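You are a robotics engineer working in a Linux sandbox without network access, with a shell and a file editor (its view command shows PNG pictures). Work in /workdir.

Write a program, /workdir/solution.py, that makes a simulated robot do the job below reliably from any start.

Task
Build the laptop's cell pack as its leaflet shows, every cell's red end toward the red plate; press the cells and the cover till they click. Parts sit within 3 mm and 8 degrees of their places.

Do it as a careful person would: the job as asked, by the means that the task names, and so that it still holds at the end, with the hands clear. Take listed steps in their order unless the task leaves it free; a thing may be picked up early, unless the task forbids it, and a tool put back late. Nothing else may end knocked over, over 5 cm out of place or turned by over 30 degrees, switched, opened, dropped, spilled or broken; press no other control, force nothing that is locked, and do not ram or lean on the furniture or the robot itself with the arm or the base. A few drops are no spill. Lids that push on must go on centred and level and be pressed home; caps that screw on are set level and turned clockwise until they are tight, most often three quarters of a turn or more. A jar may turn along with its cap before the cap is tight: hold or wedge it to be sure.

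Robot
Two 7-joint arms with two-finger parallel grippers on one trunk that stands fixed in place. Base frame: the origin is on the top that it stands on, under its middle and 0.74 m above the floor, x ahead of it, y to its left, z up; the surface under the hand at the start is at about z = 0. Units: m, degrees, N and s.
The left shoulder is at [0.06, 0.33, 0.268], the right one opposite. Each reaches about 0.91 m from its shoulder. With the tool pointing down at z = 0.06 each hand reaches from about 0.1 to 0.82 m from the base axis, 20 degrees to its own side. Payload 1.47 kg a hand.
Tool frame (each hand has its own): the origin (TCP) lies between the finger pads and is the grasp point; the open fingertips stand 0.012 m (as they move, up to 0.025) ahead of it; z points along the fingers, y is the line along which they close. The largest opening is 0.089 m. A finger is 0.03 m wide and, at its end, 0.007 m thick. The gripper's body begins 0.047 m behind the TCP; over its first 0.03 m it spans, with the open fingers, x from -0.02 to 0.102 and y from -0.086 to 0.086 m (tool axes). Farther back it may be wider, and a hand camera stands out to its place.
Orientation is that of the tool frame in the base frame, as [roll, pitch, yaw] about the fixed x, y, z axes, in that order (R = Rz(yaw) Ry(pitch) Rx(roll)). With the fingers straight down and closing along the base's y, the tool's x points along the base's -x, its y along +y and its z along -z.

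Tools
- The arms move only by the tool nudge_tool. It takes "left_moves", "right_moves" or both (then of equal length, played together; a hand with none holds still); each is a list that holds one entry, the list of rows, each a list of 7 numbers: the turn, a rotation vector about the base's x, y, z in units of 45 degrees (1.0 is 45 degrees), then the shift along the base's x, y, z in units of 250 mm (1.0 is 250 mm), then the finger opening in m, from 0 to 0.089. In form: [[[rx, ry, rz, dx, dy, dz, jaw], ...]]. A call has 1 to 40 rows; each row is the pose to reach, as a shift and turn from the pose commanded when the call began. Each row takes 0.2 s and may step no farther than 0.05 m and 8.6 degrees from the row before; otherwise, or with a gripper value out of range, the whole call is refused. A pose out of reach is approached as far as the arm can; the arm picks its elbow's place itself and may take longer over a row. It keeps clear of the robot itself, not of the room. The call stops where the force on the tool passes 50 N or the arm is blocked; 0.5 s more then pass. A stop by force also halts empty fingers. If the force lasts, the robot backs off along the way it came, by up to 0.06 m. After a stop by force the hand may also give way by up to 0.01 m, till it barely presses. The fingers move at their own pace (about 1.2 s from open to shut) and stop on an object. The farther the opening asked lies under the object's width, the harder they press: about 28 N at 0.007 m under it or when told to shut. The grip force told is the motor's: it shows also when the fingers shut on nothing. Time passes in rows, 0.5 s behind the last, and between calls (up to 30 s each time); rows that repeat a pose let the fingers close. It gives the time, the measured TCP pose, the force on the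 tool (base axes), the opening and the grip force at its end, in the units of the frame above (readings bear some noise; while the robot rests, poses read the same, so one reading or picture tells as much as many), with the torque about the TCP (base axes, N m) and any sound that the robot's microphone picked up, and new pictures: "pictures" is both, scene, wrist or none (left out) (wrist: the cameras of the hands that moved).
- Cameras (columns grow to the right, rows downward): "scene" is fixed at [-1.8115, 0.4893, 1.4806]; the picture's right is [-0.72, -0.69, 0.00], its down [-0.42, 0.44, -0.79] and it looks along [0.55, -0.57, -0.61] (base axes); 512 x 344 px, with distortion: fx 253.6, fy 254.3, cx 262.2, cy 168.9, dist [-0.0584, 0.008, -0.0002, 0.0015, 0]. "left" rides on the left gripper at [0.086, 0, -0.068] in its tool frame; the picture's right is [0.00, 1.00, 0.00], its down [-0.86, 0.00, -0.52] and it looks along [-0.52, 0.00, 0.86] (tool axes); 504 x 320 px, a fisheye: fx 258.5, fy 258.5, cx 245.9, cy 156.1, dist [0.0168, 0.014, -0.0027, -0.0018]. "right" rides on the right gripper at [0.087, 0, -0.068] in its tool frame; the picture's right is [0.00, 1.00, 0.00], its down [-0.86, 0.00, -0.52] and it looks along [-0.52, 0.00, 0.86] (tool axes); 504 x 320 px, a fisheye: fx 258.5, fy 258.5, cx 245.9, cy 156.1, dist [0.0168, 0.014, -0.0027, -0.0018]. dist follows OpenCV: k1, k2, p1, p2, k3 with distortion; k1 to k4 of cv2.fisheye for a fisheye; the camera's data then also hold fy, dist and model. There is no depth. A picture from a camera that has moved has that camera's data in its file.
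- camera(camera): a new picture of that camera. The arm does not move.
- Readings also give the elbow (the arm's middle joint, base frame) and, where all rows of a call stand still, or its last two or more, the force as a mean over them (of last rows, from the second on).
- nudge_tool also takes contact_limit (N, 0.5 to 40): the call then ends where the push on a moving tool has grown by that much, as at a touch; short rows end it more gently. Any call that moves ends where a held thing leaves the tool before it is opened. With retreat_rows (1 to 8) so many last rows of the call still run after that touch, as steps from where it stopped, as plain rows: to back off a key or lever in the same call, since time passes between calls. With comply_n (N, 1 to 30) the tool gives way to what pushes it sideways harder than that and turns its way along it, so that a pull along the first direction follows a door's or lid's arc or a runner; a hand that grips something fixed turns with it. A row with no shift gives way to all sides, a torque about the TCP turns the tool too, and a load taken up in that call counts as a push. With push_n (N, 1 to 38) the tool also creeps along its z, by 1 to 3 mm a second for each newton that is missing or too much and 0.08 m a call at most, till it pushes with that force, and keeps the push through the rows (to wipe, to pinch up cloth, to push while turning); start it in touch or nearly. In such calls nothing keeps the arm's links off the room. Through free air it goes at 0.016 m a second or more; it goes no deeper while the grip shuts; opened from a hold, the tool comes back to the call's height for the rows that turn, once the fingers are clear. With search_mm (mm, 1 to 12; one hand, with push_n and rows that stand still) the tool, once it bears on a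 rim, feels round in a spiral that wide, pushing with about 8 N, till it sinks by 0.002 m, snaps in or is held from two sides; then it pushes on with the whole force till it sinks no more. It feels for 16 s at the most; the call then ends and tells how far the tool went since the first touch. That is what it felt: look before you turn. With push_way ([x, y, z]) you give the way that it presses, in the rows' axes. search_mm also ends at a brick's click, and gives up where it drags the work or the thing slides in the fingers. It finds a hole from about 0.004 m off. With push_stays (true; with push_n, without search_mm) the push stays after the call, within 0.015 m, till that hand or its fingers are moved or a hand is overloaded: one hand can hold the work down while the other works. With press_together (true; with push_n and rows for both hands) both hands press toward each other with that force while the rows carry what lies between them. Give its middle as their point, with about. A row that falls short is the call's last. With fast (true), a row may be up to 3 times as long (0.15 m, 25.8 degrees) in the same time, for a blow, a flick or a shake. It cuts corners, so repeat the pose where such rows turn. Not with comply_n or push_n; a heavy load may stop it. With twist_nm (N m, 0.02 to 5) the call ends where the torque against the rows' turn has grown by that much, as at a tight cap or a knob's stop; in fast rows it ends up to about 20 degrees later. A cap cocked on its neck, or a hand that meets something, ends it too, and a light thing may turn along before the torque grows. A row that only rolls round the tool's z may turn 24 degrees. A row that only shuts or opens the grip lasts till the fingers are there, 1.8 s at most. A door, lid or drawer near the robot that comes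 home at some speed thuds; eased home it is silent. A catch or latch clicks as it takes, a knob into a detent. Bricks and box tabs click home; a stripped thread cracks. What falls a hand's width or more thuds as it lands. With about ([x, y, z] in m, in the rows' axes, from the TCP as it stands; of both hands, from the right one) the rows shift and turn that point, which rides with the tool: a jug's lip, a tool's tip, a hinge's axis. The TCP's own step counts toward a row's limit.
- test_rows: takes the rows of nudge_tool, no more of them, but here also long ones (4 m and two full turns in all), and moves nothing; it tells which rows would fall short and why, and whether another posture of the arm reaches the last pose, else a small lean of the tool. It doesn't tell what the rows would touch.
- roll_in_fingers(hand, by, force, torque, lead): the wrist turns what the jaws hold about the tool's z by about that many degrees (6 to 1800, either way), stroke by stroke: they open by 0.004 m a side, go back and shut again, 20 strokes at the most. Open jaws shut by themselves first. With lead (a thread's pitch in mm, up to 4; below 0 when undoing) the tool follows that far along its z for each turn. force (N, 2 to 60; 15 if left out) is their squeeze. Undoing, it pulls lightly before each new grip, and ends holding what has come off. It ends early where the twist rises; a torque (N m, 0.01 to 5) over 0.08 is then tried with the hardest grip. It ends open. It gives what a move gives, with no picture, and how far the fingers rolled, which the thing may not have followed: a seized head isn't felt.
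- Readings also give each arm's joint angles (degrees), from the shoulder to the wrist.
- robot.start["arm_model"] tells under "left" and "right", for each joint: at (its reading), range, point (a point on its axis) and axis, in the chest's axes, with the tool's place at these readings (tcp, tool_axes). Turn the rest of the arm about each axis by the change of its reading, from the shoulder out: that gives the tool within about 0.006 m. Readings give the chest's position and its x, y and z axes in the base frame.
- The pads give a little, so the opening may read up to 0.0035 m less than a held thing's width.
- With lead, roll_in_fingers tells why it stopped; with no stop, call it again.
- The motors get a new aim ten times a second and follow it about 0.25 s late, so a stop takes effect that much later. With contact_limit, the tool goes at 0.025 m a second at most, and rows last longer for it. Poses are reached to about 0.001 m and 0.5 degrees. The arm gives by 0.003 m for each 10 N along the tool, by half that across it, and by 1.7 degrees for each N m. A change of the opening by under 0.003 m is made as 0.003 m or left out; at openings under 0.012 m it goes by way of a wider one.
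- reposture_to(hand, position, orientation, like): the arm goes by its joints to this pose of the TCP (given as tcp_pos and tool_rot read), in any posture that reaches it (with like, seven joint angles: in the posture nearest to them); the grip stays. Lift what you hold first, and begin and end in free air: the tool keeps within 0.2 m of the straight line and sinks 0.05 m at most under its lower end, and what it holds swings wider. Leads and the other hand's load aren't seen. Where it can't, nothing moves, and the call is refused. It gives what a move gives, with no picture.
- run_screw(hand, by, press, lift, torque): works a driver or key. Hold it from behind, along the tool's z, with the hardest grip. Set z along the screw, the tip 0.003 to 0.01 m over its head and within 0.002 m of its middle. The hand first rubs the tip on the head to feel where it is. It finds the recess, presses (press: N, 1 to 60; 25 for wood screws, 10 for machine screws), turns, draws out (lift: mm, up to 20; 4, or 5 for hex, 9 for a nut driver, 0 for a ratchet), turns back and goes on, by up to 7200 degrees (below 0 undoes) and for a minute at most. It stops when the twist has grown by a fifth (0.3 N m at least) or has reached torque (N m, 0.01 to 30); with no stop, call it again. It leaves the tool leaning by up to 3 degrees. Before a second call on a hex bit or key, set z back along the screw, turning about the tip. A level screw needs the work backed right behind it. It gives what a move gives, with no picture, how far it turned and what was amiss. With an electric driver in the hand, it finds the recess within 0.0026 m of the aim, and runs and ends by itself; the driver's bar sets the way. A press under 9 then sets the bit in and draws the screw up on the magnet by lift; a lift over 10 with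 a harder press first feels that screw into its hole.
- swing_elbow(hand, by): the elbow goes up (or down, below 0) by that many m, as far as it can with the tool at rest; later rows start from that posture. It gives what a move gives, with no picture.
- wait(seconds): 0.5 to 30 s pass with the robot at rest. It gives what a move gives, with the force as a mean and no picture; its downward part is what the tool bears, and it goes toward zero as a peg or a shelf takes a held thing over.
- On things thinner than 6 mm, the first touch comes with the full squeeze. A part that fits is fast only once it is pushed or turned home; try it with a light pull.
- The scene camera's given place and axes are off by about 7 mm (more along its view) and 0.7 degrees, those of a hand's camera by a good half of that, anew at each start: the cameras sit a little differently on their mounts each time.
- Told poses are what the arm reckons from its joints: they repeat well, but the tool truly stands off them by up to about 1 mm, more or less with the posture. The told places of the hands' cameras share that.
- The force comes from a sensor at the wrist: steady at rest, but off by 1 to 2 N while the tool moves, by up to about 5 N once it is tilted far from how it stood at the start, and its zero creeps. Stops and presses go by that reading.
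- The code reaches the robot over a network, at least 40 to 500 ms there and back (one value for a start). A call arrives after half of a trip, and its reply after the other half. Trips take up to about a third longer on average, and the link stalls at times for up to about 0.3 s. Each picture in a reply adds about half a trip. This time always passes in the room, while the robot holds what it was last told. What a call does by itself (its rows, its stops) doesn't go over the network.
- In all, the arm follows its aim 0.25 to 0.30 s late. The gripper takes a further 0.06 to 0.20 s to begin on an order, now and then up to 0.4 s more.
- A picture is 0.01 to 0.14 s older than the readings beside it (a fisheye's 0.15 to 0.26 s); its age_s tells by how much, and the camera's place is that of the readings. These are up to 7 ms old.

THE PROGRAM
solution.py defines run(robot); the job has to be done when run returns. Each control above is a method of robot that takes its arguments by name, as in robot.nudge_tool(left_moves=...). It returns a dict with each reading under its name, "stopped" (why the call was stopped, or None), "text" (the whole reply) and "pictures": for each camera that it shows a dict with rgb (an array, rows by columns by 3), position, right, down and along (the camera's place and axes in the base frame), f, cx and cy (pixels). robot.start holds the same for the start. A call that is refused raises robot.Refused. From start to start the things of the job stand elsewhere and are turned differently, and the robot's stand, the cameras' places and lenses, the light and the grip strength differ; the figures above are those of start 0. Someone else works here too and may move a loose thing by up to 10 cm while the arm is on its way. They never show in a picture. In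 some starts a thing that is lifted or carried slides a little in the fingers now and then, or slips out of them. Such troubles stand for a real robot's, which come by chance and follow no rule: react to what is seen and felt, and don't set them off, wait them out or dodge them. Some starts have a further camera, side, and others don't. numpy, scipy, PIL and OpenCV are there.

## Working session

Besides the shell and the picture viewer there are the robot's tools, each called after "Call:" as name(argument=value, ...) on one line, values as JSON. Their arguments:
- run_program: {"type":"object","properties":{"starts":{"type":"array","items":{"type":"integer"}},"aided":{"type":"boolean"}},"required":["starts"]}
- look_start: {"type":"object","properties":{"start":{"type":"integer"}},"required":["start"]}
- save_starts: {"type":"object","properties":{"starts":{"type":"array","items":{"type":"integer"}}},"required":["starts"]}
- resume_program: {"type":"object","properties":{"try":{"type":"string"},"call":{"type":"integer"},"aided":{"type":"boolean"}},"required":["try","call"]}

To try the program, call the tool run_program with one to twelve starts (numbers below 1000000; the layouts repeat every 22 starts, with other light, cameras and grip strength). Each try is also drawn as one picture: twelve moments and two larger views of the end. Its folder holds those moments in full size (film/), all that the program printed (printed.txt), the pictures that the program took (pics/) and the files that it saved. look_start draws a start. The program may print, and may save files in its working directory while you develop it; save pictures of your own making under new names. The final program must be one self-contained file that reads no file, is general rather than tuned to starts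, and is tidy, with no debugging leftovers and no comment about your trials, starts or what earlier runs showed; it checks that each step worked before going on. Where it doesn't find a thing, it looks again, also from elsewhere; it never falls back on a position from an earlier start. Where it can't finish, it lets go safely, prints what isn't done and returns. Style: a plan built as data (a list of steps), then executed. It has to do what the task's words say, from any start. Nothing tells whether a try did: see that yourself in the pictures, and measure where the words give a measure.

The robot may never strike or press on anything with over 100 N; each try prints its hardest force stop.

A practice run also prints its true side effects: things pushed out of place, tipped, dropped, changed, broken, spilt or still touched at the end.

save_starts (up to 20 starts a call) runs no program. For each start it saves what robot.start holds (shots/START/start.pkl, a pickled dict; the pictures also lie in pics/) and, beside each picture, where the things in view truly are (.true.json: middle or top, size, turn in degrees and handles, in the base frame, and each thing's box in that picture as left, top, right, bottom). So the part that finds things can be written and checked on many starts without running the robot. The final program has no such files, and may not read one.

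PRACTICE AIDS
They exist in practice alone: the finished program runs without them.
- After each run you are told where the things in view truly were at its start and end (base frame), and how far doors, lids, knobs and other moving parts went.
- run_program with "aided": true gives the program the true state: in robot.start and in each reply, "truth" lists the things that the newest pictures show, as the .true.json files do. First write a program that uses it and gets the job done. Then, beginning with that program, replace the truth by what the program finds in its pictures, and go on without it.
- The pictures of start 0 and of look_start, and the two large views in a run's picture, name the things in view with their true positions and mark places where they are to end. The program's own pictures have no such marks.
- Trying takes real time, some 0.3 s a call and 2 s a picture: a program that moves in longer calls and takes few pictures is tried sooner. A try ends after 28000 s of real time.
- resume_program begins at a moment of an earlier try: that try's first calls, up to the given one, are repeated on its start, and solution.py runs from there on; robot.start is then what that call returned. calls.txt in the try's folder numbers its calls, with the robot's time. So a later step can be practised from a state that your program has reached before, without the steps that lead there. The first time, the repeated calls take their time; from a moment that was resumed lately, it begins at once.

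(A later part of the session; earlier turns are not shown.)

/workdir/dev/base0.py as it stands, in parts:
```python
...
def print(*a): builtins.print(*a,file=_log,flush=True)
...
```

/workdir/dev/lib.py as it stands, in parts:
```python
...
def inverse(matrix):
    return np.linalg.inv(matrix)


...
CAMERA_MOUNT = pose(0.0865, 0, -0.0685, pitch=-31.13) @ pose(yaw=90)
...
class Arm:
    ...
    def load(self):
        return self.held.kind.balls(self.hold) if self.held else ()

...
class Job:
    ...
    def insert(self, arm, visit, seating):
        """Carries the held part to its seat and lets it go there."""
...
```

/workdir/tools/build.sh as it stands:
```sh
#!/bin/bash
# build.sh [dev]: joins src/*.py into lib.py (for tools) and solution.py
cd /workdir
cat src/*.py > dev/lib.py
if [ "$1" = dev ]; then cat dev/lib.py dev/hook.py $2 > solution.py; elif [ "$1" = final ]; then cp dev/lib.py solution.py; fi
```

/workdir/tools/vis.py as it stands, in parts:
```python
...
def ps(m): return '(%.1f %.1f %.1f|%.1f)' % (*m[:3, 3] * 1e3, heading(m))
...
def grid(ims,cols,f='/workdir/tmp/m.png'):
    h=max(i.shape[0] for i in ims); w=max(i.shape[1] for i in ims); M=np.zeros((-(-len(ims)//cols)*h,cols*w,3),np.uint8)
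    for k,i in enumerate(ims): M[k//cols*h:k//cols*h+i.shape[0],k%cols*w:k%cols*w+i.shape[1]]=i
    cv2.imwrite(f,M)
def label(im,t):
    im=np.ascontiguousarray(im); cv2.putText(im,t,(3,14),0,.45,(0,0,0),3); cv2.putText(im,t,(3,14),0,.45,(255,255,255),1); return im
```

Call:
run_program(starts=[100,101,102,103,104,105,106,107,108,109])

```text
start 100: the program ran to its end; ended at 705 s after 380 calls; force stops 0; side effects: none; picture: runs/056_start100/film.png
truly, at the start (base frame, m): lower battery shell middle [0.267, -0.083, 0.006], turned -89.0 degrees; black contact plate middle [0.352, 0.167, 0.014], turned -88.0 degrees; white contact plate middle [0.35, 0.247, 0.014], turned -88.0 degrees; white contact plate middle [0.354, 0.127, 0.014], turned -88.0 degrees; red contact plate middle [0.351, 0.207, 0.014], turned -88.0 degrees; green guard board middle [0.347, -0.296, 0.014], turned -72.0 degrees; green lithium cell middle [0.096, 0.19, 0.009], turned 86.0 degrees; green lithium cell middle [0.186, -0.022, 0.009], turned 96.0 degrees; green lithium cell middle [0.135, -0.14, 0.009], turned 17.0 degrees; green lithium cell middle [0.451, -0.256, 0.009], turned 83.0 degrees; green lithium cell middle [0.349, -0.399, 0.009], turned 15.0 degrees; green lithium cell middle [0.192, -0.27, 0.013], turned 172.0 degrees; battery cover middle [0.352, -0.065, 0.01], turned -88.0 degrees; battery leaflet middle [0.508, 0.041, 0.133], turned -89.0 degrees; pink board rack middle [0.347, -0.296, 0.006], turned -72.0 degrees; pink cell rest middle [0.247, -0.292, 0.004], turned -87.0 degrees
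truly, at the end (base frame, m): lower battery shell middle [0.269, -0.084, 0.006], turned -89.0 degrees; battery cover middle [0.269, -0.084, 0.015], turned -89.0 degrees; letter y keycap middle [0.326, -0.452, 0.006], turned 80.0 degrees; letter m keycap middle [0.274, -0.452, 0.006], turned -105.0 degrees; letter c keycap middle [0.322, -0.506, 0.006], turned -96.0 degrees; pink board rack middle [0.347, -0.296, 0.006], turned -71.0 degrees; letter d keycap middle [0.271, -0.506, 0.006], turned -70.0 degrees; enter keycap middle [0.369, -0.563, 0.006], turned -84.0 degrees; letter r keycap middle [0.222, -0.452, 0.006], turned -78.0 degrees; seven keycap middle [0.22, -0.506, 0.006], turned -170.0 degrees; pink cell rest middle [0.247, -0.292, 0.004], turned -87.0 degrees; space bar middle [0.367, -0.676, 0.006], turned -92.0 degrees; key chart middle [0.598, -0.7, 0.133], turned -90.0 degrees; blue desk keyboard middle [0.272, -0.7, 0.013], turned -90.0 degrees
The pack is built.

start 101: the program ran to its end; ended at 1572 s after 702 calls; force stops 0; side effects: none; picture: runs/056_start101/film.png
truly, at the start (base frame, m): lower battery shell middle [0.22, 0.342, 0.006], turned -76.0 degrees; black contact plate middle [0.351, 0.524, 0.014], turned -92.0 degrees; white contact plate middle [0.353, 0.604, 0.014], turned -92.0 degrees; white contact plate middle [0.35, 0.484, 0.014], turned -92.0 degrees; red contact plate middle [0.352, 0.564, 0.014], turned -92.0 degrees; green guard board middle [0.403, 0.091, 0.014], turned -118.0 degrees; green lithium cell middle [0.082, 0.596, 0.009], turned -22.0 degrees; green lithium cell middle [0.165, 0.501, 0.009], turned 143.0 degrees; green lithium cell middle [0.465, 0.508, 0.009], turned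 -131.0 degrees; green lithium cell middle [0.099, 0.187, 0.009], turned 0.0 degrees; green lithium cell middle [0.146, 0.094, 0.009], turned 106.0 degrees; green lithium cell middle [0.448, 0.223, 0.009], turned 142.0 degrees; battery cover middle [0.349, 0.282, 0.01], turned -88.0 degrees; pink board rack middle [0.403, 0.091, 0.006], turned -118.0 degrees; letter y keycap middle [0.326, -0.052, 0.006], turned 80.0 degrees; pink plate rack middle [0.352, 0.544, 0.006], turned -92.0 degrees
truly, at the end (base frame, m): lower battery shell middle [0.259, 0.341, 0.006], turned -85.0 degrees; black contact plate middle [0.252, 0.445, 0.011], turned -85.0 degrees; white contact plate middle [0.253, 0.375, 0.011], turned -85.0 degrees; white contact plate middle [0.26, 0.306, 0.011], turned -85.0 degrees; red contact plate middle [0.266, 0.237, 0.011], turned -85.0 degrees; green guard board middle [0.283, 0.343, 0.012], turned -85.0 degrees; green lithium cell middle [0.268, 0.342, 0.012], turned -85.0 degrees; green lithium cell middle [0.246, 0.34, 0.012], turned -85.0 degrees; green lithium cell middle [0.252, 0.271, 0.012], turned -85.0 degrees; green lithium cell middle [0.24, 0.409, 0.012], turned -85.0 degrees; green lithium cell middle [0.274, 0.273, 0.012], turned -85.0 degrees; green lithium cell middle [0.262, 0.411, 0.012], turned -85.0 degrees; battery cover middle [0.349, 0.282, 0.01], turned -88.0 degrees; pink cell rest middle [0.26, 0.546, 0.004], turned -93.0 degrees; pink plate rack middle [0.352, 0.544, 0.006], turned -92.0 degrees
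second white plate: the left hand was stopped in row 3 (left hand): the held thing left the tool; the commanded pose is now the measured one
cell 4: the cell does not lie in its seat
cell 5: the cell is not where it was
cell 6: the cell does not lie in its seat
cell 6: the fingers do not get down beside the cell
cell 6: the cell is not between the fingers
cell 6: the cell has moved
cell 6: the fingers do not get down beside the cell
cell 6: the fingers do not get down beside the cell
cell 6: the fingers do not get down beside the cell
cell 6: the fingers do not get down beside the cell
cell 6: the fingers do not get down beside the cell
cell 6: the fingers do not get down beside the cell
cell 6: the fingers do not get down beside the cell
cell 6: the fingers do not get down beside the cell
cell 6: the fingers do not get down beside the cell
cell 6: the fingers do not get down beside the cell
cell 6: the fingers do not get down beside the cell
cell 6: the fingers do not get down beside the cell
cell 6: the cell is not between the fingers
cell 6: the fingers do not get down beside the cell
cell 6: the fingers do not get down beside the cell
cell 6: the fingers do not get down beside the cell
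cell 6: the fingers do not get down beside the cell
cell 6: the fingers do not get down beside the cell
cell 6: the fingers do not get down beside the cell
cell 6: the fingers do not get down beside the cell
cell 6: the cell is not between the fingers
cell 6: the left hand falls short
cell 6: the right hand falls short
cell 6: the fingers do not get down beside the cell
cell 6: the fingers do not get down beside the cell
cell 6: the fingers do not get down beside the cell
Not done: cell 6, cover

start 102: the program ran to its end; ended at 896 s after 399 calls; force stops 0; side effects: none; picture: runs/056_start102/film.png
truly, at the start (base frame, m): lower battery shell middle [0.148, 0.023, 0.006], turned 83.0 degrees; black contact plate middle [0.429, 0.13, 0.014], turned -100.0 degrees; white contact plate middle [0.443, 0.209, 0.014], turned -100.0 degrees; white contact plate middle [0.422, 0.091, 0.014], turned -100.0 degrees; red contact plate middle [0.436, 0.169, 0.014], turned -100.0 degrees; green guard board middle [0.426, -0.269, 0.014], turned -76.0 degrees; green lithium cell middle [0.198, 0.197, 0.012], turned -20.0 degrees; green lithium cell middle [0.223, -0.062, 0.009], turned 75.0 degrees; green lithium cell middle [0.458, -0.123, 0.009], turned -111.0 degrees; green lithium cell middle [0.115, -0.211, 0.009], turned 99.0 degrees; green lithium cell middle [0.374, -0.217, 0.009], turned -79.0 degrees; green lithium cell middle [0.169, -0.152, 0.009], turned -120.0 degrees; battery cover middle [0.318, -0.057, 0.01], turned -72.0 degrees; pink plate rack middle [0.432, 0.15, 0.006], turned -100.0 degrees; pink cell rest middle [0.26, 0.166, 0.004], turned -90.0 degrees; battery leaflet middle [0.643, -0.125, 0.133], turned -81.0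 degrees
truly, at the end (base frame, m): lower battery shell middle [0.15, 0.021, 0.006], turned 82.0 degrees; battery cover middle [0.15, 0.021, 0.015], turned 82.0 degrees; pink plate rack middle [0.432, 0.15, 0.006], turned -100.0 degrees; pink cell rest middle [0.26, 0.166, 0.004], turned -90.0 degrees
The pack is built.

start 103: the program ran to its end; ended at 647 s after 367 calls; force stops 0; side effects: none; picture: runs/056_start103/film.png
truly, at the start (base frame, m): lower battery shell middle [0.218, 0.01, 0.006], turned 82.0 degrees; black contact plate middle [0.387, 0.232, 0.014], turned -89.0 degrees; white contact plate middle [0.386, 0.312, 0.014], turned -89.0 degrees; white contact plate middle [0.387, 0.192, 0.014], turned -89.0 degrees; red contact plate middle [0.386, 0.272, 0.014], turned -89.0 degrees; green guard board middle [0.36, -0.204, 0.014], turned -84.0 degrees; green lithium cell middle [0.244, 0.32, 0.014], turned -11.0 degrees; green lithium cell middle [0.442, 0.078, 0.009], turned -165.0 degrees; green lithium cell middle [0.055, 0.161, 0.009], turned -121.0 degrees; green lithium cell middle [0.476, -0.159, 0.009], turned -40.0 degrees; green lithium cell middle [0.311, -0.305, 0.009], turned -13.0 degrees; green lithium cell middle [0.163, -0.207, 0.009], turned -41.0 degrees; battery cover middle [0.329, 0.019, 0.01], turned -87.0 degrees; pink plate rack middle [0.386, 0.252, 0.006], turned -89.0 degrees; battery leaflet middle [0.594, 0.106, 0.133], turned -91.0 degrees; pink board rack middle [0.36, -0.204, 0.006], turned -84.0 degrees
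truly, at the end (base frame, m): lower battery shell middle [0.22, 0.007, 0.006], turned 81.0 degrees; green guard board middle [0.196, 0.011, 0.012], turned 81.0 degrees; green lithium cell middle [0.221, 0.077, 0.012], turned 82.0 degrees; green lithium cell middle [0.242, 0.074, 0.012], turned 82.0 degrees; green lithium cell middle [0.21, 0.009, 0.012], turned 81.0 degrees; green lithium cell middle [0.222, -0.063, 0.012], turned 81.0 degrees; battery cover middle [0.22, 0.007, 0.015], turned 81.0 degrees; pink plate rack middle [0.386, 0.252, 0.006], turned -90.0 degrees; pink cell rest middle [0.266, 0.266, 0.004], turned -97.0 degrees; battery leaflet middle [0.594, 0.106, 0.133], turned -91.0 degrees
The pack is built.

start 104: the program ran to its end; ended at 1874 s after 614 calls; force stops 0; side effects: none; picture: runs/056_start104/film.png
truly, at the start (base frame, m): lower battery shell middle [0.162, 0.014, 0.006], turned -48.0 degrees; black contact plate middle [0.355, 0.218, 0.014], turned -87.0 degrees; white contact plate middle [0.351, 0.298, 0.014], turned -87.0 degrees; white contact plate middle [0.356, 0.178, 0.014], turned -87.0 degrees; red contact plate middle [0.353, 0.258, 0.014], turned -87.0 degrees; green guard board middle [0.321, -0.214, 0.014], turned -86.0 degrees; green lithium cell middle [0.35, 0.391, 0.009], turned 102.0 degrees; green lithium cell middle [0.433, 0.25, 0.009], turned 92.0 degrees; green lithium cell middle [0.453, 0.143, 0.009], turned 88.0 degrees; green lithium cell middle [0.446, 0.044, 0.009], turned 98.0 degrees; green lithium cell middle [0.506, -0.208, 0.009], turned -177.0 degrees; green lithium cell middle [0.158, -0.222, 0.014], turned 140.0 degrees; battery cover middle [0.369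, 0.005, 0.01], turned -89.0 degrees; pink plate rack middle [0.354, 0.238, 0.006], turned -87.0 degrees; battery leaflet middle [0.625, 0.136, 0.133], turned -94.0 degrees; pink cell rest middle [0.258, 0.25, 0.004], turned -90.0 degrees
truly, at the end (base frame, m): lower battery shell middle [0.161, 0.014, 0.006], turned -48.0 degrees; black contact plate middle [0.091, 0.09, 0.011], turned -48.0 degrees; white contact plate middle [0.137, 0.039, 0.011], turned -48.0 degrees; white contact plate middle [0.183, -0.013, 0.011], turned -48.0 degrees; red contact plate middle [0.229, -0.064, 0.011], turned -48.0 degrees; green guard board middle [0.179, 0.03, 0.012], turned -48.0 degrees; green lithium cell middle [0.152, 0.006, 0.012], turned -48.0 degrees; green lithium cell middle [0.168, 0.021, 0.012], turned -48.0 degrees; green lithium cell middle [0.198, -0.045, 0.012], turned -48.0 degrees; green lithium cell middle [0.122, 0.072, 0.012], turned -48.0 degrees; green lithium cell middle [0.214, -0.03, 0.012], turned -48.0 degrees; green lithium cell middle [0.105, 0.057, 0.012], turned -48.0 degrees; battery cover middle [0.369, 0.005, 0.01], turned -89.0 degrees; enter keycap middle [0.369, -0.463, 0.006], turned -84.0 degrees; letter c keycap middle [0.322, -0.406, 0.006], turned -96.0 degrees; pink plate rack middle [0.354, 0.238, 0.006], turned -87.0 degrees
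cell 5: the left hand was stopped in row 3 (left hand): the held thing left the tool; the commanded pose is now the measured one
cell 6: the cell does not lie in its seat
cell 6: the fingers do not get down beside the cell
cell 6: the fingers do not get down beside the cell
cell 6: the fingers do not get down beside the cell
cell 6: the fingers do not get down beside the cell
cell 6: the fingers do not get down beside the cell
cell 6: the fingers do not get down beside the cell
cell 6: the fingers do not get down beside the cell
cell 6: the fingers do not get down beside the cell
cell 6: the fingers do not get down beside the cell
cell 6: the fingers do not get down beside the cell
cell 6: the fingers do not get down beside the cell
cell 6: the fingers do not get down beside the cell
cell 6: the fingers do not get down beside the cell
cell 6: the fingers do not get down beside the cell
cell 6: the fingers do not get down beside the cell
cell 6: the fingers do not get down beside the cell
cell 6: the fingers do not get down beside the cell
cell 6: the fingers do not get down beside the cell
cell 6: the fingers do not get down beside the cell
cell 6: the fingers do not get down beside the cell
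cell 6: the fingers do not get down beside the cell
cell 6: the fingers do not get down beside the cell
cell 6: the fingers do not get down beside the cell
cell 6: the fingers do not get down beside the cell
cell 6: the fingers do not get down beside the cell
cell 6: the fingers do not get down beside the cell
cell 6: the fingers do not get down beside the cell
cell 6: the fingers do not get down beside the cell
Not done: cell 6, cover

start 105: the program ran to its end; ended at 710 s after 378 calls; force stops 0; side effects: none; picture: runs/056_start105/film.png
truly, at the start (base frame, m): lower battery shell middle [0.269, -0.082, 0.006], turned -92.0 degrees; black contact plate middle [0.402, 0.12, 0.014], turned -94.0 degrees; white contact plate middle [0.408, 0.2, 0.014], turned -94.0 degrees; white contact plate middle [0.4, 0.08, 0.014], turned -94.0 degrees; red contact plate middle [0.405, 0.16, 0.014], turned -94.0 degrees; green guard board middle [0.351, -0.308, 0.014], turned -96.0 degrees; green lithium cell middle [0.225, 0.291, 0.009], turned 100.0 degrees; green lithium cell middle [0.281, 0.311, 0.009], turned 120.0 degrees; green lithium cell middle [0.154, 0.094, 0.013], turned 172.0 degrees; green lithium cell middle [0.442, -0.16, 0.009], turned 74.0 degrees; green lithium cell middle [0.162, -0.015, 0.009], turned 48.0 degrees; green lithium cell middle [0.506, -0.256, 0.009], turned 93.0 degrees; battery cover middle [0.363, -0.086, 0.01], turned -91.0 degrees; pink plate rack middle [0.404, 0.14, 0.006], turned -94.0 degrees; battery leaflet middle [0.632, 0.032, 0.133], turned -101.0 degrees; pink cell rest middle [0.209, 0.143, 0.004], turned -89.0 degrees
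truly, at the end (base frame, m): lower battery shell middle [0.269, -0.081, 0.006], turned -91.0 degrees; battery cover middle [0.269, -0.081, 0.015], turned -91.0 degrees; pink plate rack middle [0.404, 0.14, 0.006], turned -94.0 degrees; pink cell rest middle [0.209, 0.143, 0.004], turned -89.0 degrees; battery leaflet middle [0.632, 0.032, 0.133], turned -101.0 degrees
The pack is built.

start 106: the program ran to its end; ended at 687 s after 394 calls; force stops 0; side effects: pack cell is still touched; picture: runs/056_start106/film.png
truly, at the start (base frame, m): lower battery shell middle [0.262, 0.33, 0.006], turned -90.0 degrees; black contact plate middle [0.404, 0.523, 0.014], turned -71.0 degrees; white contact plate middle [0.378, 0.599, 0.014], turned -71.0 degrees; white contact plate middle [0.417, 0.485, 0.014], turned -71.0 degrees; red contact plate middle [0.391, 0.561, 0.014], turned -71.0 degrees; green guard board middle [0.365, 0.103, 0.014], turned -99.0 degrees; green lithium cell middle [0.316, 0.718, 0.009], turned -26.0 degrees; green lithium cell middle [0.174, 0.589, 0.009], turned 50.0 degrees; green lithium cell middle [0.438, 0.395, 0.009], turned 10.0 degrees; green lithium cell middle [0.446, 0.193, 0.009], turned 51.0 degrees; green lithium cell middle [0.173, 0.331, 0.009], turned 66.0 degrees; green lithium cell middle [0.131, 0.005, 0.009], turned -39.0 degrees; battery cover middle [0.352, 0.328, 0.01], turned -91.0 degrees; pink board rack middle [0.365, 0.103, 0.006], turned -99.0 degrees; letter y keycap middle [0.326, -0.052, 0.006], turned 80.0 degrees; letter c keycap middle [0.322, -0.106, 0.006], turned -96.0 degrees
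truly, at the end (base frame, m): lower battery shell middle [0.261, 0.332, 0.006], turned -90.0 degrees; black contact plate middle [0.259, 0.435, 0.011], turned -90.0 degrees; white contact plate middle [0.259, 0.298, 0.011], turned -90.0 degrees; white contact plate middle [0.259, 0.366, 0.011], turned -91.0 degrees; red contact plate middle [0.259, 0.228, 0.011], turned -90.0 degrees; green guard board middle [0.285, 0.332, 0.012], turned -90.0 degrees; green lithium cell middle [0.249, 0.332, 0.012], turned -90.0 degrees; green lithium cell middle [0.271, 0.332, 0.012], turned -90.0 degrees; green lithium cell middle [0.271, 0.401, 0.012], turned -90.0 degrees; green lithium cell middle [0.271, 0.263, 0.012], turned -90.0 degrees; green lithium cell middle [0.279, -0.101, 0.48], turned 70.0 degrees; green lithium cell middle [0.248, 0.263, 0.012], turned -90.0 degrees; battery cover middle [0.352, 0.328, 0.01], turned -91.0 degrees
cell 6: the cell is not where it was
cell 6: the cell could not be taken where it was
cell 6: the right hand falls short
cell 6: the right hand falls short
cell 6: the right hand falls short
cell 6: the right hand falls short
cell 6: the right hand falls short
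cell 6: the right hand falls short
cell 6: the right hand falls short
cell 6: the right hand falls short
cell 6: the right hand falls short
cell 6: the right hand falls short
cell 6: the right hand falls short
cell 6: the right hand falls short
cell 6: the right hand falls short
cell 6: the right hand falls short
cell 6: the right hand falls short
cell 6: the right hand falls short
cell 6: the right hand falls short
cell 6: the right hand falls short
cell 6: the right hand falls short
cell 6: the right hand falls short
cell 6: the right hand falls short
cell 6: the right hand falls short
cell 6: the right hand falls short
cell 6: the right hand falls short
cell 6: the right hand falls short
cell 6: the right hand falls short
cell 6: the right hand falls short
cell 6: the right hand falls short
Not done: cell 6, cover

start 107: the program ran to its end; ended at 1230 s after 649 calls; force stops 0; side effects: none; picture: runs/056_start107/film.png
truly, at the start (base frame, m): lower battery shell middle [0.266, -0.129, 0.006], turned -88.0 degrees; black contact plate middle [0.362, 0.105, 0.014], turned -94.0 degrees; white contact plate middle [0.368, 0.185, 0.014], turned -94.0 degrees; white contact plate middle [0.359, 0.065, 0.014], turned -94.0 degrees; red contact plate middle [0.365, 0.145, 0.014], turned -94.0 degrees; green guard board middle [0.364, -0.345, 0.014], turned -71.0 degrees; green lithium cell middle [0.08, 0.19, 0.009], turned -40.0 degrees; green lithium cell middle [0.12, 0.091, 0.009], turned 103.0 degrees; green lithium cell middle [0.458, 0.062, 0.009], turned -68.0 degrees; green lithium cell middle [0.449, -0.145, 0.009], turned 105.0 degrees; green lithium cell middle [0.15, -0.048, 0.009], turned -135.0 degrees; green lithium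 cell middle [0.16, -0.308, 0.009], turned -106.0 degrees; battery cover middle [0.351, -0.093, 0.01], turned -88.0 degrees; pink plate rack middle [0.363, 0.125, 0.006], turned -94.0 degrees; pink board rack middle [0.364, -0.345, 0.006], turned -71.0 degrees; pink cell rest middle [0.258, 0.1, 0.004], turned -90.0 degrees
truly, at the end (base frame, m): lower battery shell middle [0.265, -0.13, 0.006], turned -88.0 degrees; green guard board middle [0.289, -0.129, 0.012], turned -88.0 degrees; green lithium cell middle [0.253, -0.131, 0.012], turned -88.0 degrees; green lithium cell middle [0.255, -0.2, 0.012], turned -88.0 degrees; green lithium cell middle [0.277, -0.199, 0.012], turned -87.0 degrees; green lithium cell middle [0.275, -0.13, 0.012], turned -88.0 degrees; green lithium cell middle [0.272, -0.061, 0.012], turned -88.0 degrees; battery cover middle [0.265, -0.13, 0.015], turned -88.0 degrees; pink cell rest middle [0.258, 0.1, 0.004], turned -90.0 degrees; pink plate rack middle [0.363, 0.128, 0.006], turned -94.0 degrees; battery leaflet middle [0.635, -0.022, 0.133], turned -94.0 degrees
first white plate: the left hand was stopped in row 2 (left hand): the held thing left the tool; the commanded pose is now the measured one
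first white plate: the left arm was stopped on its way: stopped (left hand): the held thing left the tool; the commanded pose is now the measured one
first white plate: the left hand was stopped in row 5 (left hand): the held thing left the tool; the commanded pose is now the measured one
first white plate: the left hand was stopped in row 4 (left hand): the held thing left the tool; the commanded pose is now the measured one
first white plate: the left hand was stopped in row 4 (left hand): the held thing left the tool; the commanded pose is now the measured one
cell 1: the cell is not where it was
cell 2: the left hand was stopped in row 2 (left hand): the held thing left the tool; the commanded pose is now the measured one
cell 5: the right hand was stopped in row 4 (right hand): the held thing left the tool; the commanded pose is now the measured one
cell 6: the cell has moved
cell 6: the cell had to be rolled to where the hand has room
The pack is built.

start 108: the program ran to its end; ended at 744 s after 404 calls; force stops 0; side effects: none; picture: runs/056_start108/film.png
truly, at the start (base frame, m): lower battery shell middle [0.212, -0.088, 0.006], turned -108.0 degrees; black contact plate middle [0.432, 0.139, 0.014], turned -88.0 degrees; white contact plate middle [0.429, 0.219, 0.014], turned -88.0 degrees; white contact plate middle [0.433, 0.099, 0.014], turned -88.0 degrees; red contact plate middle [0.431, 0.179, 0.014], turned -88.0 degrees; green guard board middle [0.356, -0.285, 0.014], turned -90.0 degrees; green lithium cell middle [0.524, 0.262, 0.009], turned 139.0 degrees; green lithium cell middle [0.444, -0.042, 0.009], turned 68.0 degrees; green lithium cell middle [0.263, 0.059, 0.009], turned 23.0 degrees; green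 lithium cell middle [0.072, -0.206, 0.009], turned 13.0 degrees; green lithium cell middle [0.457, -0.228, 0.009], turned -31.0 degrees; green lithium cell middle [0.461, -0.135, 0.009], turned -58.0 degrees; battery cover middle [0.359, -0.055, 0.01], turned -81.0 degrees; pink board rack middle [0.356, -0.285, 0.006], turned -90.0 degrees; battery leaflet middle [0.636, -0.11, 0.133], turned -94.0 degrees; pink plate rack middle [0.431, 0.159, 0.006], turned -88.0 degrees
truly, at the end (base frame, m): lower battery shell middle [0.211, -0.09, 0.006], turned -108.0 degrees; green lithium cell middle [0.199, -0.159, 0.012], turned -108.0 degrees; green lithium cell middle [0.22, -0.093, 0.012], turned -108.0 degrees; green lithium cell middle [0.199, -0.086, 0.012], turned -108.0 degrees; green lithium cell middle [0.22, -0.021, 0.012], turned -108.0 degrees; green lithium cell middle [0.241, -0.027, 0.012], turned -108.0 degrees; green lithium cell middle [0.178, -0.152, 0.012], turned -108.0 degrees; battery cover middle [0.211, -0.09, 0.015], turned -108.0 degrees; letter y keycap middle [0.326, -0.452, 0.006], turned 80.0 degrees; letter m keycap middle [0.274, -0.452, 0.006], turned -105.0 degrees; letter c keycap middle [0.322, -0.506, 0.006], turned -96.0 degrees; pink plate rack middle [0.431, 0.16, 0.006], turned -88.0 degrees; pink board rack middle [0.357, -0.285, 0.006], turned -91.0 degrees; letter d keycap middle [0.271, -0.506, 0.006], turned -70.0 degrees; enter keycap middle [0.369, -0.563, 0.006], turned -84.0 degrees; letter r keycap middle [0.222, -0.452, 0.006], turned -78.0 degrees
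cover: the cover is not between the fingers
cover: the cover is not where it was
The pack is built.

start 109: the program ran to its end; ended at 784 s after 413 calls; force stops 0; side effects: none; picture: runs/056_start109/film.png
truly, at the start (base frame, m): lower battery shell middle [0.243, -0.075, 0.006], turned 103.0 degrees; black contact plate middle [0.38, 0.173, 0.014], turned -91.0 degrees; white contact plate middle [0.382, 0.253, 0.014], turned -91.0 degrees; white contact plate middle [0.38, 0.133, 0.014], turned -91.0 degrees; red contact plate middle [0.381, 0.213, 0.014], turned -91.0 degrees; green guard board middle [0.367, -0.261, 0.014], turned -94.0 degrees; green lithium cell middle [0.223, 0.313, 0.009], turned 10.0 degrees; green lithium cell middle [0.057, 0.155, 0.009], turned -95.0 degrees; green lithium cell middle [0.463, 0.041, 0.009], turned -78.0 degrees; green lithium cell middle [0.116, -0.236, 0.009], turned -38.0 degrees; green lithium cell middle [0.525, -0.269, 0.009], turned -100.0 degrees; green lithium cell middle [0.294, -0.384, 0.009], turned 167.0 degrees; battery cover middle [0.384, -0.067, 0.01], turned -98.0 degrees; pink board rack middle [0.367, -0.261, 0.006], turned -94.0 degrees; pink plate rack middle [0.381, 0.193, 0.006], turned -91.0 degrees; pink cell rest middle [0.258, -0.29, 0.004], turned -90.0 degrees
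truly, at the end (base frame, m): lower battery shell middle [0.245, -0.076, 0.006], turned 102.0 degrees; battery cover middle [0.245, -0.076, 0.015], turned 102.0 degrees
cell 1: the cell is not where it was
The pack is built.
```

```bash
cd /workdir; ls runs/056_start104 runs/056_start104/pics | head -20; wc -l runs/056_start104/calls.txt; sed -n 300,312p runs/056_start104/calls.txt | cut -c1-300
```

```text
runs/056_start104:
calls.txt
film
film.png
pics
printed.txt
solution.py

runs/056_start104/pics:
000_left.json
000_left.png
000_right.json
000_right.png
000_scene.json
000_scene.png
002_left.json
002_left.png
005_left.json
005_left.png
009_right.json
614 runs/056_start104/calls.txt
300 674.9 s reposture_to
301 677.1 s reposture_to
302 678.3 s nudge_tool
303 680.7 s nudge_tool
304 683.2 s nudge_tool
305 685.2 s nudge_tool
306 686.6 s nudge_tool
307 688.2 s nudge_tool
308 689.8 s nudge_tool
309 691.7 s nudge_tool
310 693.6 s nudge_tool
311 697.6 s nudge_tool
312 699.3 s nudge_tool
```

```bash
cd /workdir; tools/build.sh dev dev/main.py; cat dev/main.py; cat > tools/tcp.py <<'E'
import sys; sys.path.insert(0,'/workdir/tools')
from vis import *
import json,os
d='/workdir/runs/'+sys.argv[1]; a,b=int(sys.argv[2]),int(sys.argv[3]); ims=[]
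for f in sorted(glob.glob(d+'/pics/*.json')):
    n=os.path.basename(f)[:-5]
    if a<=int(n.split('_')[0])<=b and 'scene' not in n and 'side' not in n and 'true' not in n:
        j=json.load(open(f)); c=np.eye(4); c[:3,0]=j['right']; c[:3,1]=j['down']; c[:3,2]=j['along']; c[:3,3]=j['position']
        t=c@inverse(CAMERA_MOUNT); s='%s %s lean%.0f'%(n,ps(t),np.degrees(np.arccos(min(1,-t[2,2])))); print(s)
        ims.append(label(cv2.imread(f[:-5]+'.png')[::-1,::-1],s))
if len(ims)<=12: grid(ims,3)
E
python3 tools/tcp.py 056_start104 290 400
```

```text
run = guarded(run)
297_left (451.8 144.6 99.0|87.8) lean1
298_left (452.0 143.0 60.9|87.8) lean0
306_left (197.1 -45.1 116.1|-47.6) lean0
307_left (195.9 -45.4 80.8|-48.6) lean1
312_left (195.7 -45.5 75.4|-48.6) lean0
322_left (349.8 392.3 98.9|102.1) lean0
323_left (349.3 391.6 60.8|102.0) lean0
333_left (350.7 392.1 239.4|102.1) lean0
337_left (351.4 392.0 99.3|102.0) lean0
338_left (351.4 392.3 61.2|102.0) lean0
346_left (149.4 6.9 115.7|-48.0) lean0
347_left (149.8 7.2 80.6|-48.6) lean0
352_left (150.2 6.1 75.7|-48.1) lean0
362_left (163.2 -214.7 99.1|50.0) lean0
363_left (162.4 -212.5 61.0|50.0) lean0
380_left (224.3 89.8 100.3|131.9) lean20
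381_left (224.5 90.3 62.7|132.0) lean20
388_left (116.0 44.4 120.0|132.0) lean20
389_left (115.1 44.4 84.9|132.0) lean20
400_right (105.9 57.4 76.2|-48.0) lean20
```

Call:
run_program(starts=[101,104,106], aided=true)

```text
start 101: the program ran to its end; ended at 794 s after 470 calls; force stops 0; side effects: none; picture: runs/057_start101/film.png
truly, at the start (base frame, m): lower battery shell middle [0.22, 0.342, 0.006], turned -76.0 degrees; black contact plate middle [0.351, 0.524, 0.014], turned -92.0 degrees; white contact plate middle [0.353, 0.604, 0.014], turned -92.0 degrees; white contact plate middle [0.35, 0.484, 0.014], turned -92.0 degrees; red contact plate middle [0.352, 0.564, 0.014], turned -92.0 degrees; green guard board middle [0.403, 0.091, 0.014], turned -118.0 degrees; green lithium cell middle [0.082, 0.596, 0.009], turned -22.0 degrees; green lithium cell middle [0.165, 0.501, 0.009], turned 143.0 degrees; green lithium cell middle [0.465, 0.508, 0.009], turned -131.0 degrees; green lithium cell middle [0.099, 0.187, 0.009], turned 0.0 degrees; green lithium cell middle [0.146, 0.094, 0.009], turned 106.0 degrees; green lithium cell middle [0.448, 0.223, 0.009], turned 142.0 degrees; battery cover middle [0.349, 0.282, 0.01], turned -88.0 degrees; pink board rack middle [0.403, 0.091, 0.006], turned -118.0 degrees; letter y keycap middle [0.326, -0.052, 0.006], turned 80.0 degrees; pink plate rack middle [0.352, 0.544, 0.006], turned -92.0 degrees
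truly, at the end (base frame, m): lower battery shell middle [0.251, 0.352, 0.006], turned -84.0 degrees; black contact plate middle [0.24, 0.455, 0.011], turned -84.0 degrees; white contact plate middle [0.245, 0.386, 0.011], turned -83.0 degrees; white contact plate middle [0.253, 0.318, 0.011], turned -84.0 degrees; red contact plate middle [0.261, 0.248, 0.011], turned -83.0 degrees; green guard board middle [0.276, 0.354, 0.012], turned -84.0 degrees; green lithium cell middle [0.253, 0.421, 0.012], turned -84.0 degrees; green lithium cell middle [0.239, 0.35, 0.012], turned -83.0 degrees; green lithium cell middle [0.247, 0.282, 0.012], turned -84.0 degrees; green lithium cell middle [0.231, 0.419, 0.012], turned -83.0 degrees; green lithium cell middle [0.269, 0.284, 0.012], turned -84.0 degrees; green lithium cell middle [0.261, 0.353, 0.012], turned -84.0 degrees; battery cover middle [0.251, 0.352, 0.015], turned -84.0 degrees
second white plate: the left hand was stopped in row 3 (left hand): the held thing left the tool; the commanded pose is now the measured one
second white plate: the white plate has slipped out
The pack is built.

start 104: the program ran to its end; ended at 1352 s after 599 calls; force stops 0; side effects: none; picture: runs/057_start104/film.png
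truly, at the start (base frame, m): lower battery shell middle [0.162, 0.014, 0.006], turned -48.0 degrees; black contact plate middle [0.355, 0.218, 0.014], turned -87.0 degrees; white contact plate middle [0.351, 0.298, 0.014], turned -87.0 degrees; white contact plate middle [0.356, 0.178, 0.014], turned -87.0 degrees; red contact plate middle [0.353, 0.258, 0.014], turned -87.0 degrees; green guard board middle [0.321, -0.214, 0.014], turned -86.0 degrees; green lithium cell middle [0.35, 0.391, 0.009], turned 102.0 degrees; green lithium cell middle [0.433, 0.25, 0.009], turned 92.0 degrees; green lithium cell middle [0.453, 0.143, 0.009], turned 88.0 degrees; green lithium cell middle [0.446, 0.044, 0.009], turned 98.0 degrees; green lithium cell middle [0.506, -0.208, 0.009], turned -177.0 degrees; green lithium cell middle [0.158, -0.222, 0.014], turned 140.0 degrees; battery cover middle [0.369, 0.005, 0.01], turned -89.0 degrees; pink plate rack middle [0.354, 0.238, 0.006], turned -87.0 degrees; battery leaflet middle [0.625, 0.136, 0.133], turned -94.0 degrees; pink cell rest middle [0.258, 0.25, 0.004], turned -90.0 degrees
truly, at the end (base frame, m): lower battery shell middle [0.161, 0.015, 0.006], turned -48.0 degrees; black contact plate middle [0.091, 0.092, 0.011], turned -48.0 degrees; white contact plate middle [0.183, -0.012, 0.011], turned -48.0 degrees; green guard board middle [0.178, 0.032, 0.012], turned -48.0 degrees; green lithium cell middle [0.152, 0.007, 0.012], turned -48.0 degrees; green lithium cell middle [0.168, 0.022, 0.012], turned -48.0 degrees; green lithium cell middle [0.198, -0.044, 0.012], turned -48.0 degrees; green lithium cell middle [0.122, 0.073, 0.012], turned -48.0 degrees; green lithium cell middle [0.215, -0.029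, 0.012], turned -48.0 degrees; green lithium cell middle [0.105, 0.058, 0.012], turned -48.0 degrees; battery cover middle [0.161, 0.015, 0.015], turned -48.0 degrees; pink board rack middle [0.321, -0.214, 0.006], turned -86.0 degrees; letter y keycap middle [0.326, -0.352, 0.006], turned 80.0 degrees; letter m keycap middle [0.274, -0.352, 0.006], turned -105.0 degrees; letter c keycap middle [0.322, -0.406, 0.006], turned -96.0 degrees; pink cell rest middle [0.202, -0.215, 0.004], turned -124.0 degrees
red plate: the left arm was stopped on its way: stopped (left hand): the held thing left the tool; the commanded pose is now the measured one
red plate: the right arm was stopped on its way: stopped (right hand): the held thing left the tool; the commanded pose is now the measured one
second white plate: the white plate does not go in
second white plate: the white plate does not go in
The pack is built.

start 106: the program ran to its end; ended at 690 s after 398 calls; force stops 0; side effects: none; picture: runs/057_start106/film.png
truly, at the start (base frame, m): lower battery shell middle [0.262, 0.33, 0.006], turned -90.0 degrees; black contact plate middle [0.404, 0.523, 0.014], turned -71.0 degrees; white contact plate middle [0.378, 0.599, 0.014], turned -71.0 degrees; white contact plate middle [0.417, 0.485, 0.014], turned -71.0 degrees; red contact plate middle [0.391, 0.561, 0.014], turned -71.0 degrees; green guard board middle [0.365, 0.103, 0.014], turned -99.0 degrees; green lithium cell middle [0.316, 0.718, 0.009], turned -26.0 degrees; green lithium cell middle [0.174, 0.589, 0.009], turned 50.0 degrees; green lithium cell middle [0.438, 0.395, 0.009], turned 10.0 degrees; green lithium cell middle [0.446, 0.193, 0.009], turned 51.0 degrees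; green lithium cell middle [0.173, 0.331, 0.009], turned 66.0 degrees; green lithium cell middle [0.131, 0.005, 0.009], turned -39.0 degrees; battery cover middle [0.352, 0.328, 0.01], turned -91.0 degrees; pink board rack middle [0.365, 0.103, 0.006], turned -99.0 degrees; letter y keycap middle [0.326, -0.052, 0.006], turned 80.0 degrees; letter c keycap middle [0.322, -0.106, 0.006], turned -96.0 degrees
truly, at the end (base frame, m): lower battery shell middle [0.261, 0.331, 0.006], turned -90.0 degrees; green guard board middle [0.285, 0.331, 0.012], turned -90.0 degrees; green lithium cell middle [0.249, 0.331, 0.012], turned -90.0 degrees; green lithium cell middle [0.271, 0.331, 0.012], turned -90.0 degrees; green lithium cell middle [0.272, 0.4, 0.012], turned -90.0 degrees; green lithium cell middle [0.248, 0.262, 0.012], turned -91.0 degrees; battery cover middle [0.261, 0.331, 0.015], turned -90.0 degrees; pink cell rest middle [0.258, 0.55, 0.004], turned -90.0 degrees; pink plate rack middle [0.398, 0.542, 0.006], turned -71.0 degrees
cell 1: the cell has moved
cell 1: the cell has moved
The pack is built.
```

```bash
cd /workdir; sed -n 388,412p runs/056_start104/calls.txt | tr '\n' ';'; echo; python3 tools/tcp.py 056_start104 388 425
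```

```text
388 977.8 s nudge_tool;389 979.0 s nudge_tool;390 981.4 s nudge_tool;391 983.7 s nudge_tool;392 985.3 s nudge_tool;393 987.1 s nudge_tool;394 988.5 s nudge_tool;395 1010.8 s reposture_to;396 1012.6 s reposture_to;397 1016.8 s reposture_to;398 1020.2 s reposture_to;399 1021.5 s nudge_tool;400 1022.7 s nudge_tool;401 1024.9 s nudge_tool;402 1026.4 s nudge_tool;403 1028.6 s nudge_tool;404 1030.2 s nudge_tool;405 1047.2 s reposture_to;406 1050.2 s reposture_to;407 1052.3 s nudge_tool;408 1053.5 s nudge_tool;409 1055.8 s nudge_tool;410 1057.5 s nudge_tool;411 1059.3 s nudge_tool;412 1060.7 s nudge_tool;
388_left (116.0 44.4 120.0|132.0) lean20
389_left (115.1 44.4 84.9|132.0) lean20
400_right (105.9 57.4 76.2|-48.0) lean20
408_right (142.2 90.3 240.1|41.9) lean0
412_right (106.6 56.9 102.0|40.5) lean2
413_right (106.3 55.5 59.6|38.9) lean5
421_left (105.2 56.6 97.9|39.2) lean3
422_left (104.0 57.3 58.9|39.7) lean4
```

View /workdir/tmp/m.png

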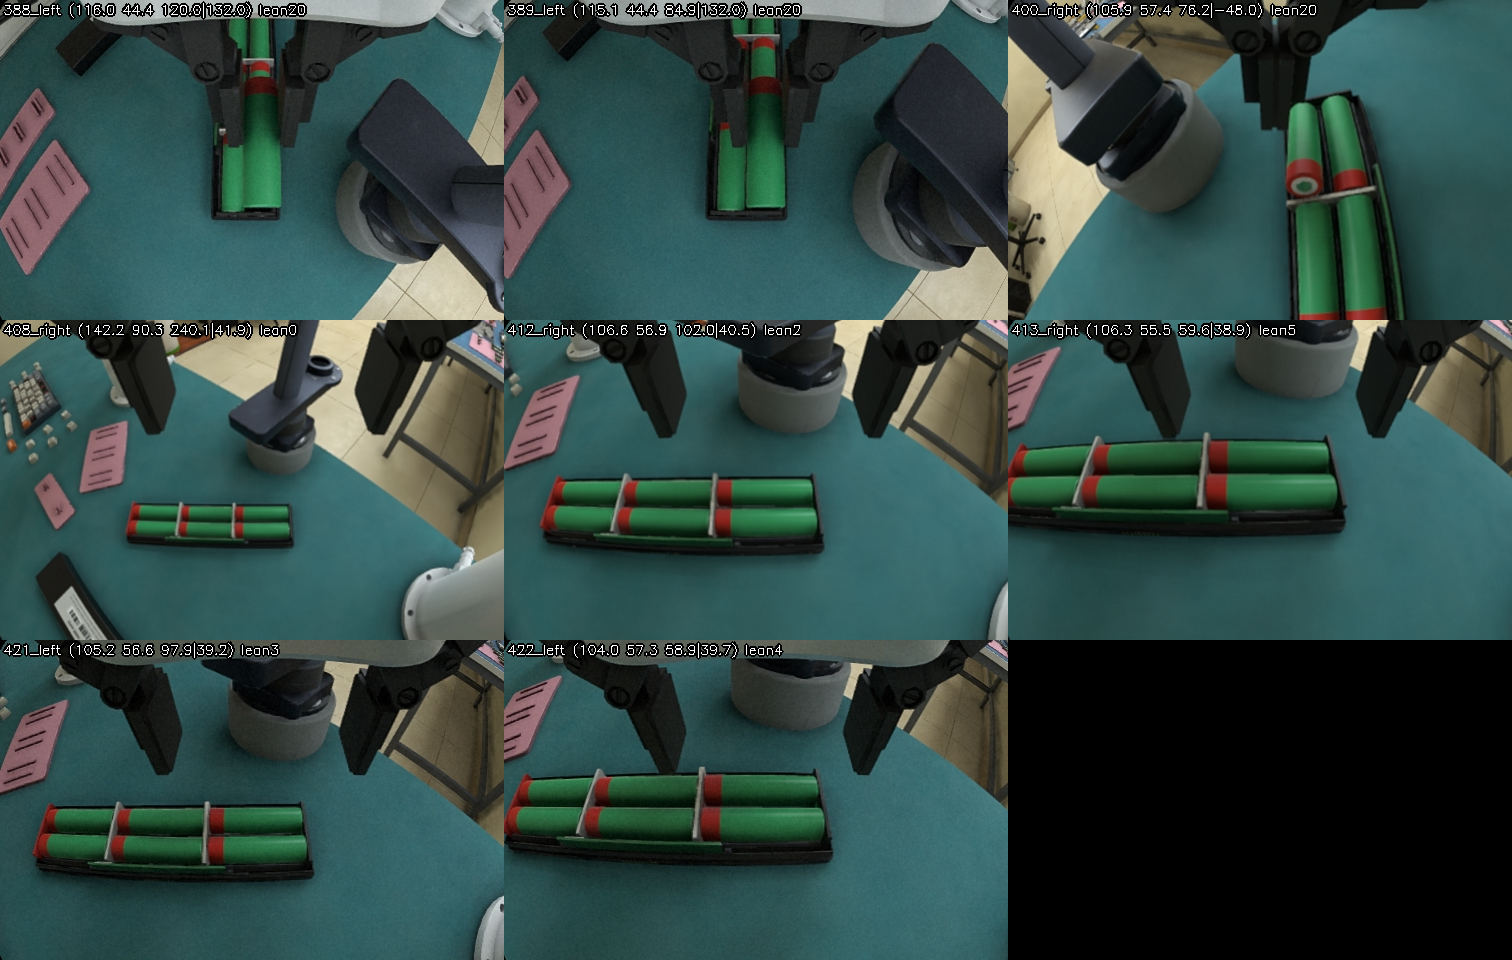

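```bash
cd /workdir; python3 tools/tcp.py 056_start101 330 520 | tr '\n' ';'; echo; python3 tools/tcp.py 056_start106 280 400 | tr '\n' ';'; echo; sed -n 340,394p runs/056_start106/calls.txt | tr '\n' ';' | sed 's/nudge_tool/n/g; s/reposture_to/R/g; s/ s / /g'
```

```text
337_left (461.5 501.3 99.8|49.1) lean20;338_left (460.0 501.9 61.8|49.1) lean20;346_left (250.9 264.7 119.8|96.2) lean20;347_left (250.2 266.1 83.8|96.2) lean13;352_left (248.7 266.3 83.5|96.2) lean13;362_right (246.8 273.8 75.5|-83.9) lean0;370_right (252.0 223.6 240.2|-83.7) lean0;375_right (238.2 267.6 115.2|96.4) lean21;376_right (237.3 268.2 79.3|95.4) lean21;384_right (248.4 263.4 120.1|95.5) lean20;385_right (248.4 263.6 84.8|96.2) lean20;392_right (247.8 273.6 75.1|96.2) lean0;411_left (164.0 499.8 99.5|-36.8) lean0;412_left (165.1 500.0 61.7|-36.8) lean0;416_left (196.1 540.4 239.5|53.3) lean0;419_left (82.1 592.8 99.3|-98.1) lean0;420_left (83.7 592.2 62.1|-98.1) lean0;432_left (241.7 341.6 116.1|95.6) lean0;433_left (241.4 341.8 81.2|96.5) lean0;439_left (241.1 341.1 75.3|96.4) lean0;454_right (114.7 186.4 99.7|0.1) lean20;455_right (115.1 186.8 62.1|-0.4) lean20;464_right (233.5 394.7 120.0|-83.6) lean20;465_right (233.2 393.3 84.7|-83.6) lean20;477_left (235.2 408.2 76.2|-83.4) lean20;485_left (284.0 414.0 239.8|6.5) lean0;489_left (229.9 411.8 102.1|-84.1) lean10;490_left (234.1 414.1 69.8|-82.1) lean15;496_left (234.4 412.4 102.6|8.1) lean14;497_left (233.2 411.7 65.5|6.4) lean13;498_left (234.4 412.3 66.7|6.9) lean14;508_left (233.8 411.3 104.0|-174.7) lean12;512_left (234.3 413.1 103.2|-81.5) lean17;513_left (235.4 415.6 61.5|-83.3) lean20;519_left (236.0 415.9 99.7|96.9) lean20;520_left (235.2 411.4 61.8|96.3) lean20;
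289_right (130.3 4.2 98.8|-38.1) lean0;290_right (131.1 5.2 60.7|-38.1) lean1;298_right (246.3 263.1 115.0|-91.2) lean1;299_right (248.1 262.7 79.9|-89.8) lean0;304_right (248.4 262.8 74.0|-89.9) lean0;320_left (320.3 719.3 99.4|152.7) lean0;321_left (317.6 719.7 62.0|152.7) lean0;334_left (249.4 332.6 116.2|90.5) lean0;335_left (249.8 332.3 81.4|88.9) lean0;340_left (250.2 332.7 75.6|88.8) lean0;354_right (186.2 327.1 94.6|-24.2) lean20;355_right (186.5 324.7 56.2|-23.1) lean20;362_left (220.0 312.7 240.4|-23.3) lean0;369_right (172.7 263.2 238.3|-25.1) lean0;374_right (142.1 275.8 94.6|-23.8) lean20;375_right (143.3 277.2 56.5|-23.9) lean20;
340 644.7 n;341 645.5 n;342 646.2 n;343 647.0 n;344 647.8 n;345 648.6 n;346 649.4 n;347 650.1 n;348 650.9 n;349 651.7 n;350 652.5 n;351 653.2 n;352 654.0 n;353 654.8 n;354 655.6 n;355 656.4 n;356 657.1 n;357 657.9 n;358 658.7 n;359 659.5 n;360 660.2 n;361 661.0 n;362 661.8 n;363 662.6 n;364 663.3 n;365 664.1 n;366 664.9 n;367 665.7 n;368 666.5 n;369 667.2 n;370 668.0 n;371 668.8 n;372 669.5 n;373 670.3 n;374 671.1 n;375 671.9 n;376 672.7 n;377 673.4 n;378 674.2 n;379 675.0 n;380 675.8 n;381 676.5 n;382 677.3 n;383 678.1 n;384 678.9 n;385 679.7 n;386 680.4 n;387 681.2 n;388 682.0 n;389 682.8 n;390 684.1 R;391 685.2 R;392 686.6 R;
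```

```bash
cd /workdir; cat > tmp/b.py <<'E'
import sys; sys.path.insert(0,'/workdir/tools')
from vis import *
L=[('101',n) for n in '347_left 352_left 362_right 465_right 477_left 490_left'.split()]+[('106',n) for n in '355_right 374_right 375_right'.split()]
grid([label(cv2.imread(f'/workdir/runs/056_start{r}/pics/{n}.png')[::-1,::-1],r+' '+n) for r,n in L],3)
E
python3 tmp/b.py; sed -n 322,341p runs/056_start106/calls.txt | tr '\n' ';' | sed 's/nudge_tool/n/g; s/reposture_to/R/g; s/ s / /g'; ls runs/056_start106/pics | tail -4; ls runs/056_start106/film
```

```text
322 595.8 R;323 597.3 R;324 598.2 n;325 599.0 n;326 630.2 R;327 631.2 R;328 632.2 n;329 632.9 n;330 634.4 n;331 635.3 n;332 637.3 n;333 638.7 n;334 640.0 n;335 640.8 n;336 641.6 n;337 642.4 n;338 643.1 n;339 643.9 n;340 644.7 n;341 645.5 n;374_right.json
374_right.png
375_right.json
375_right.png
00_0s.png
01_27s.png
02_63s.png
03_107s.png
04_136s.png
05_174s.png
06_218s.png
07_274s.png
08_343s.png
09_446s.png
10_551s.png
11_687s.png
```

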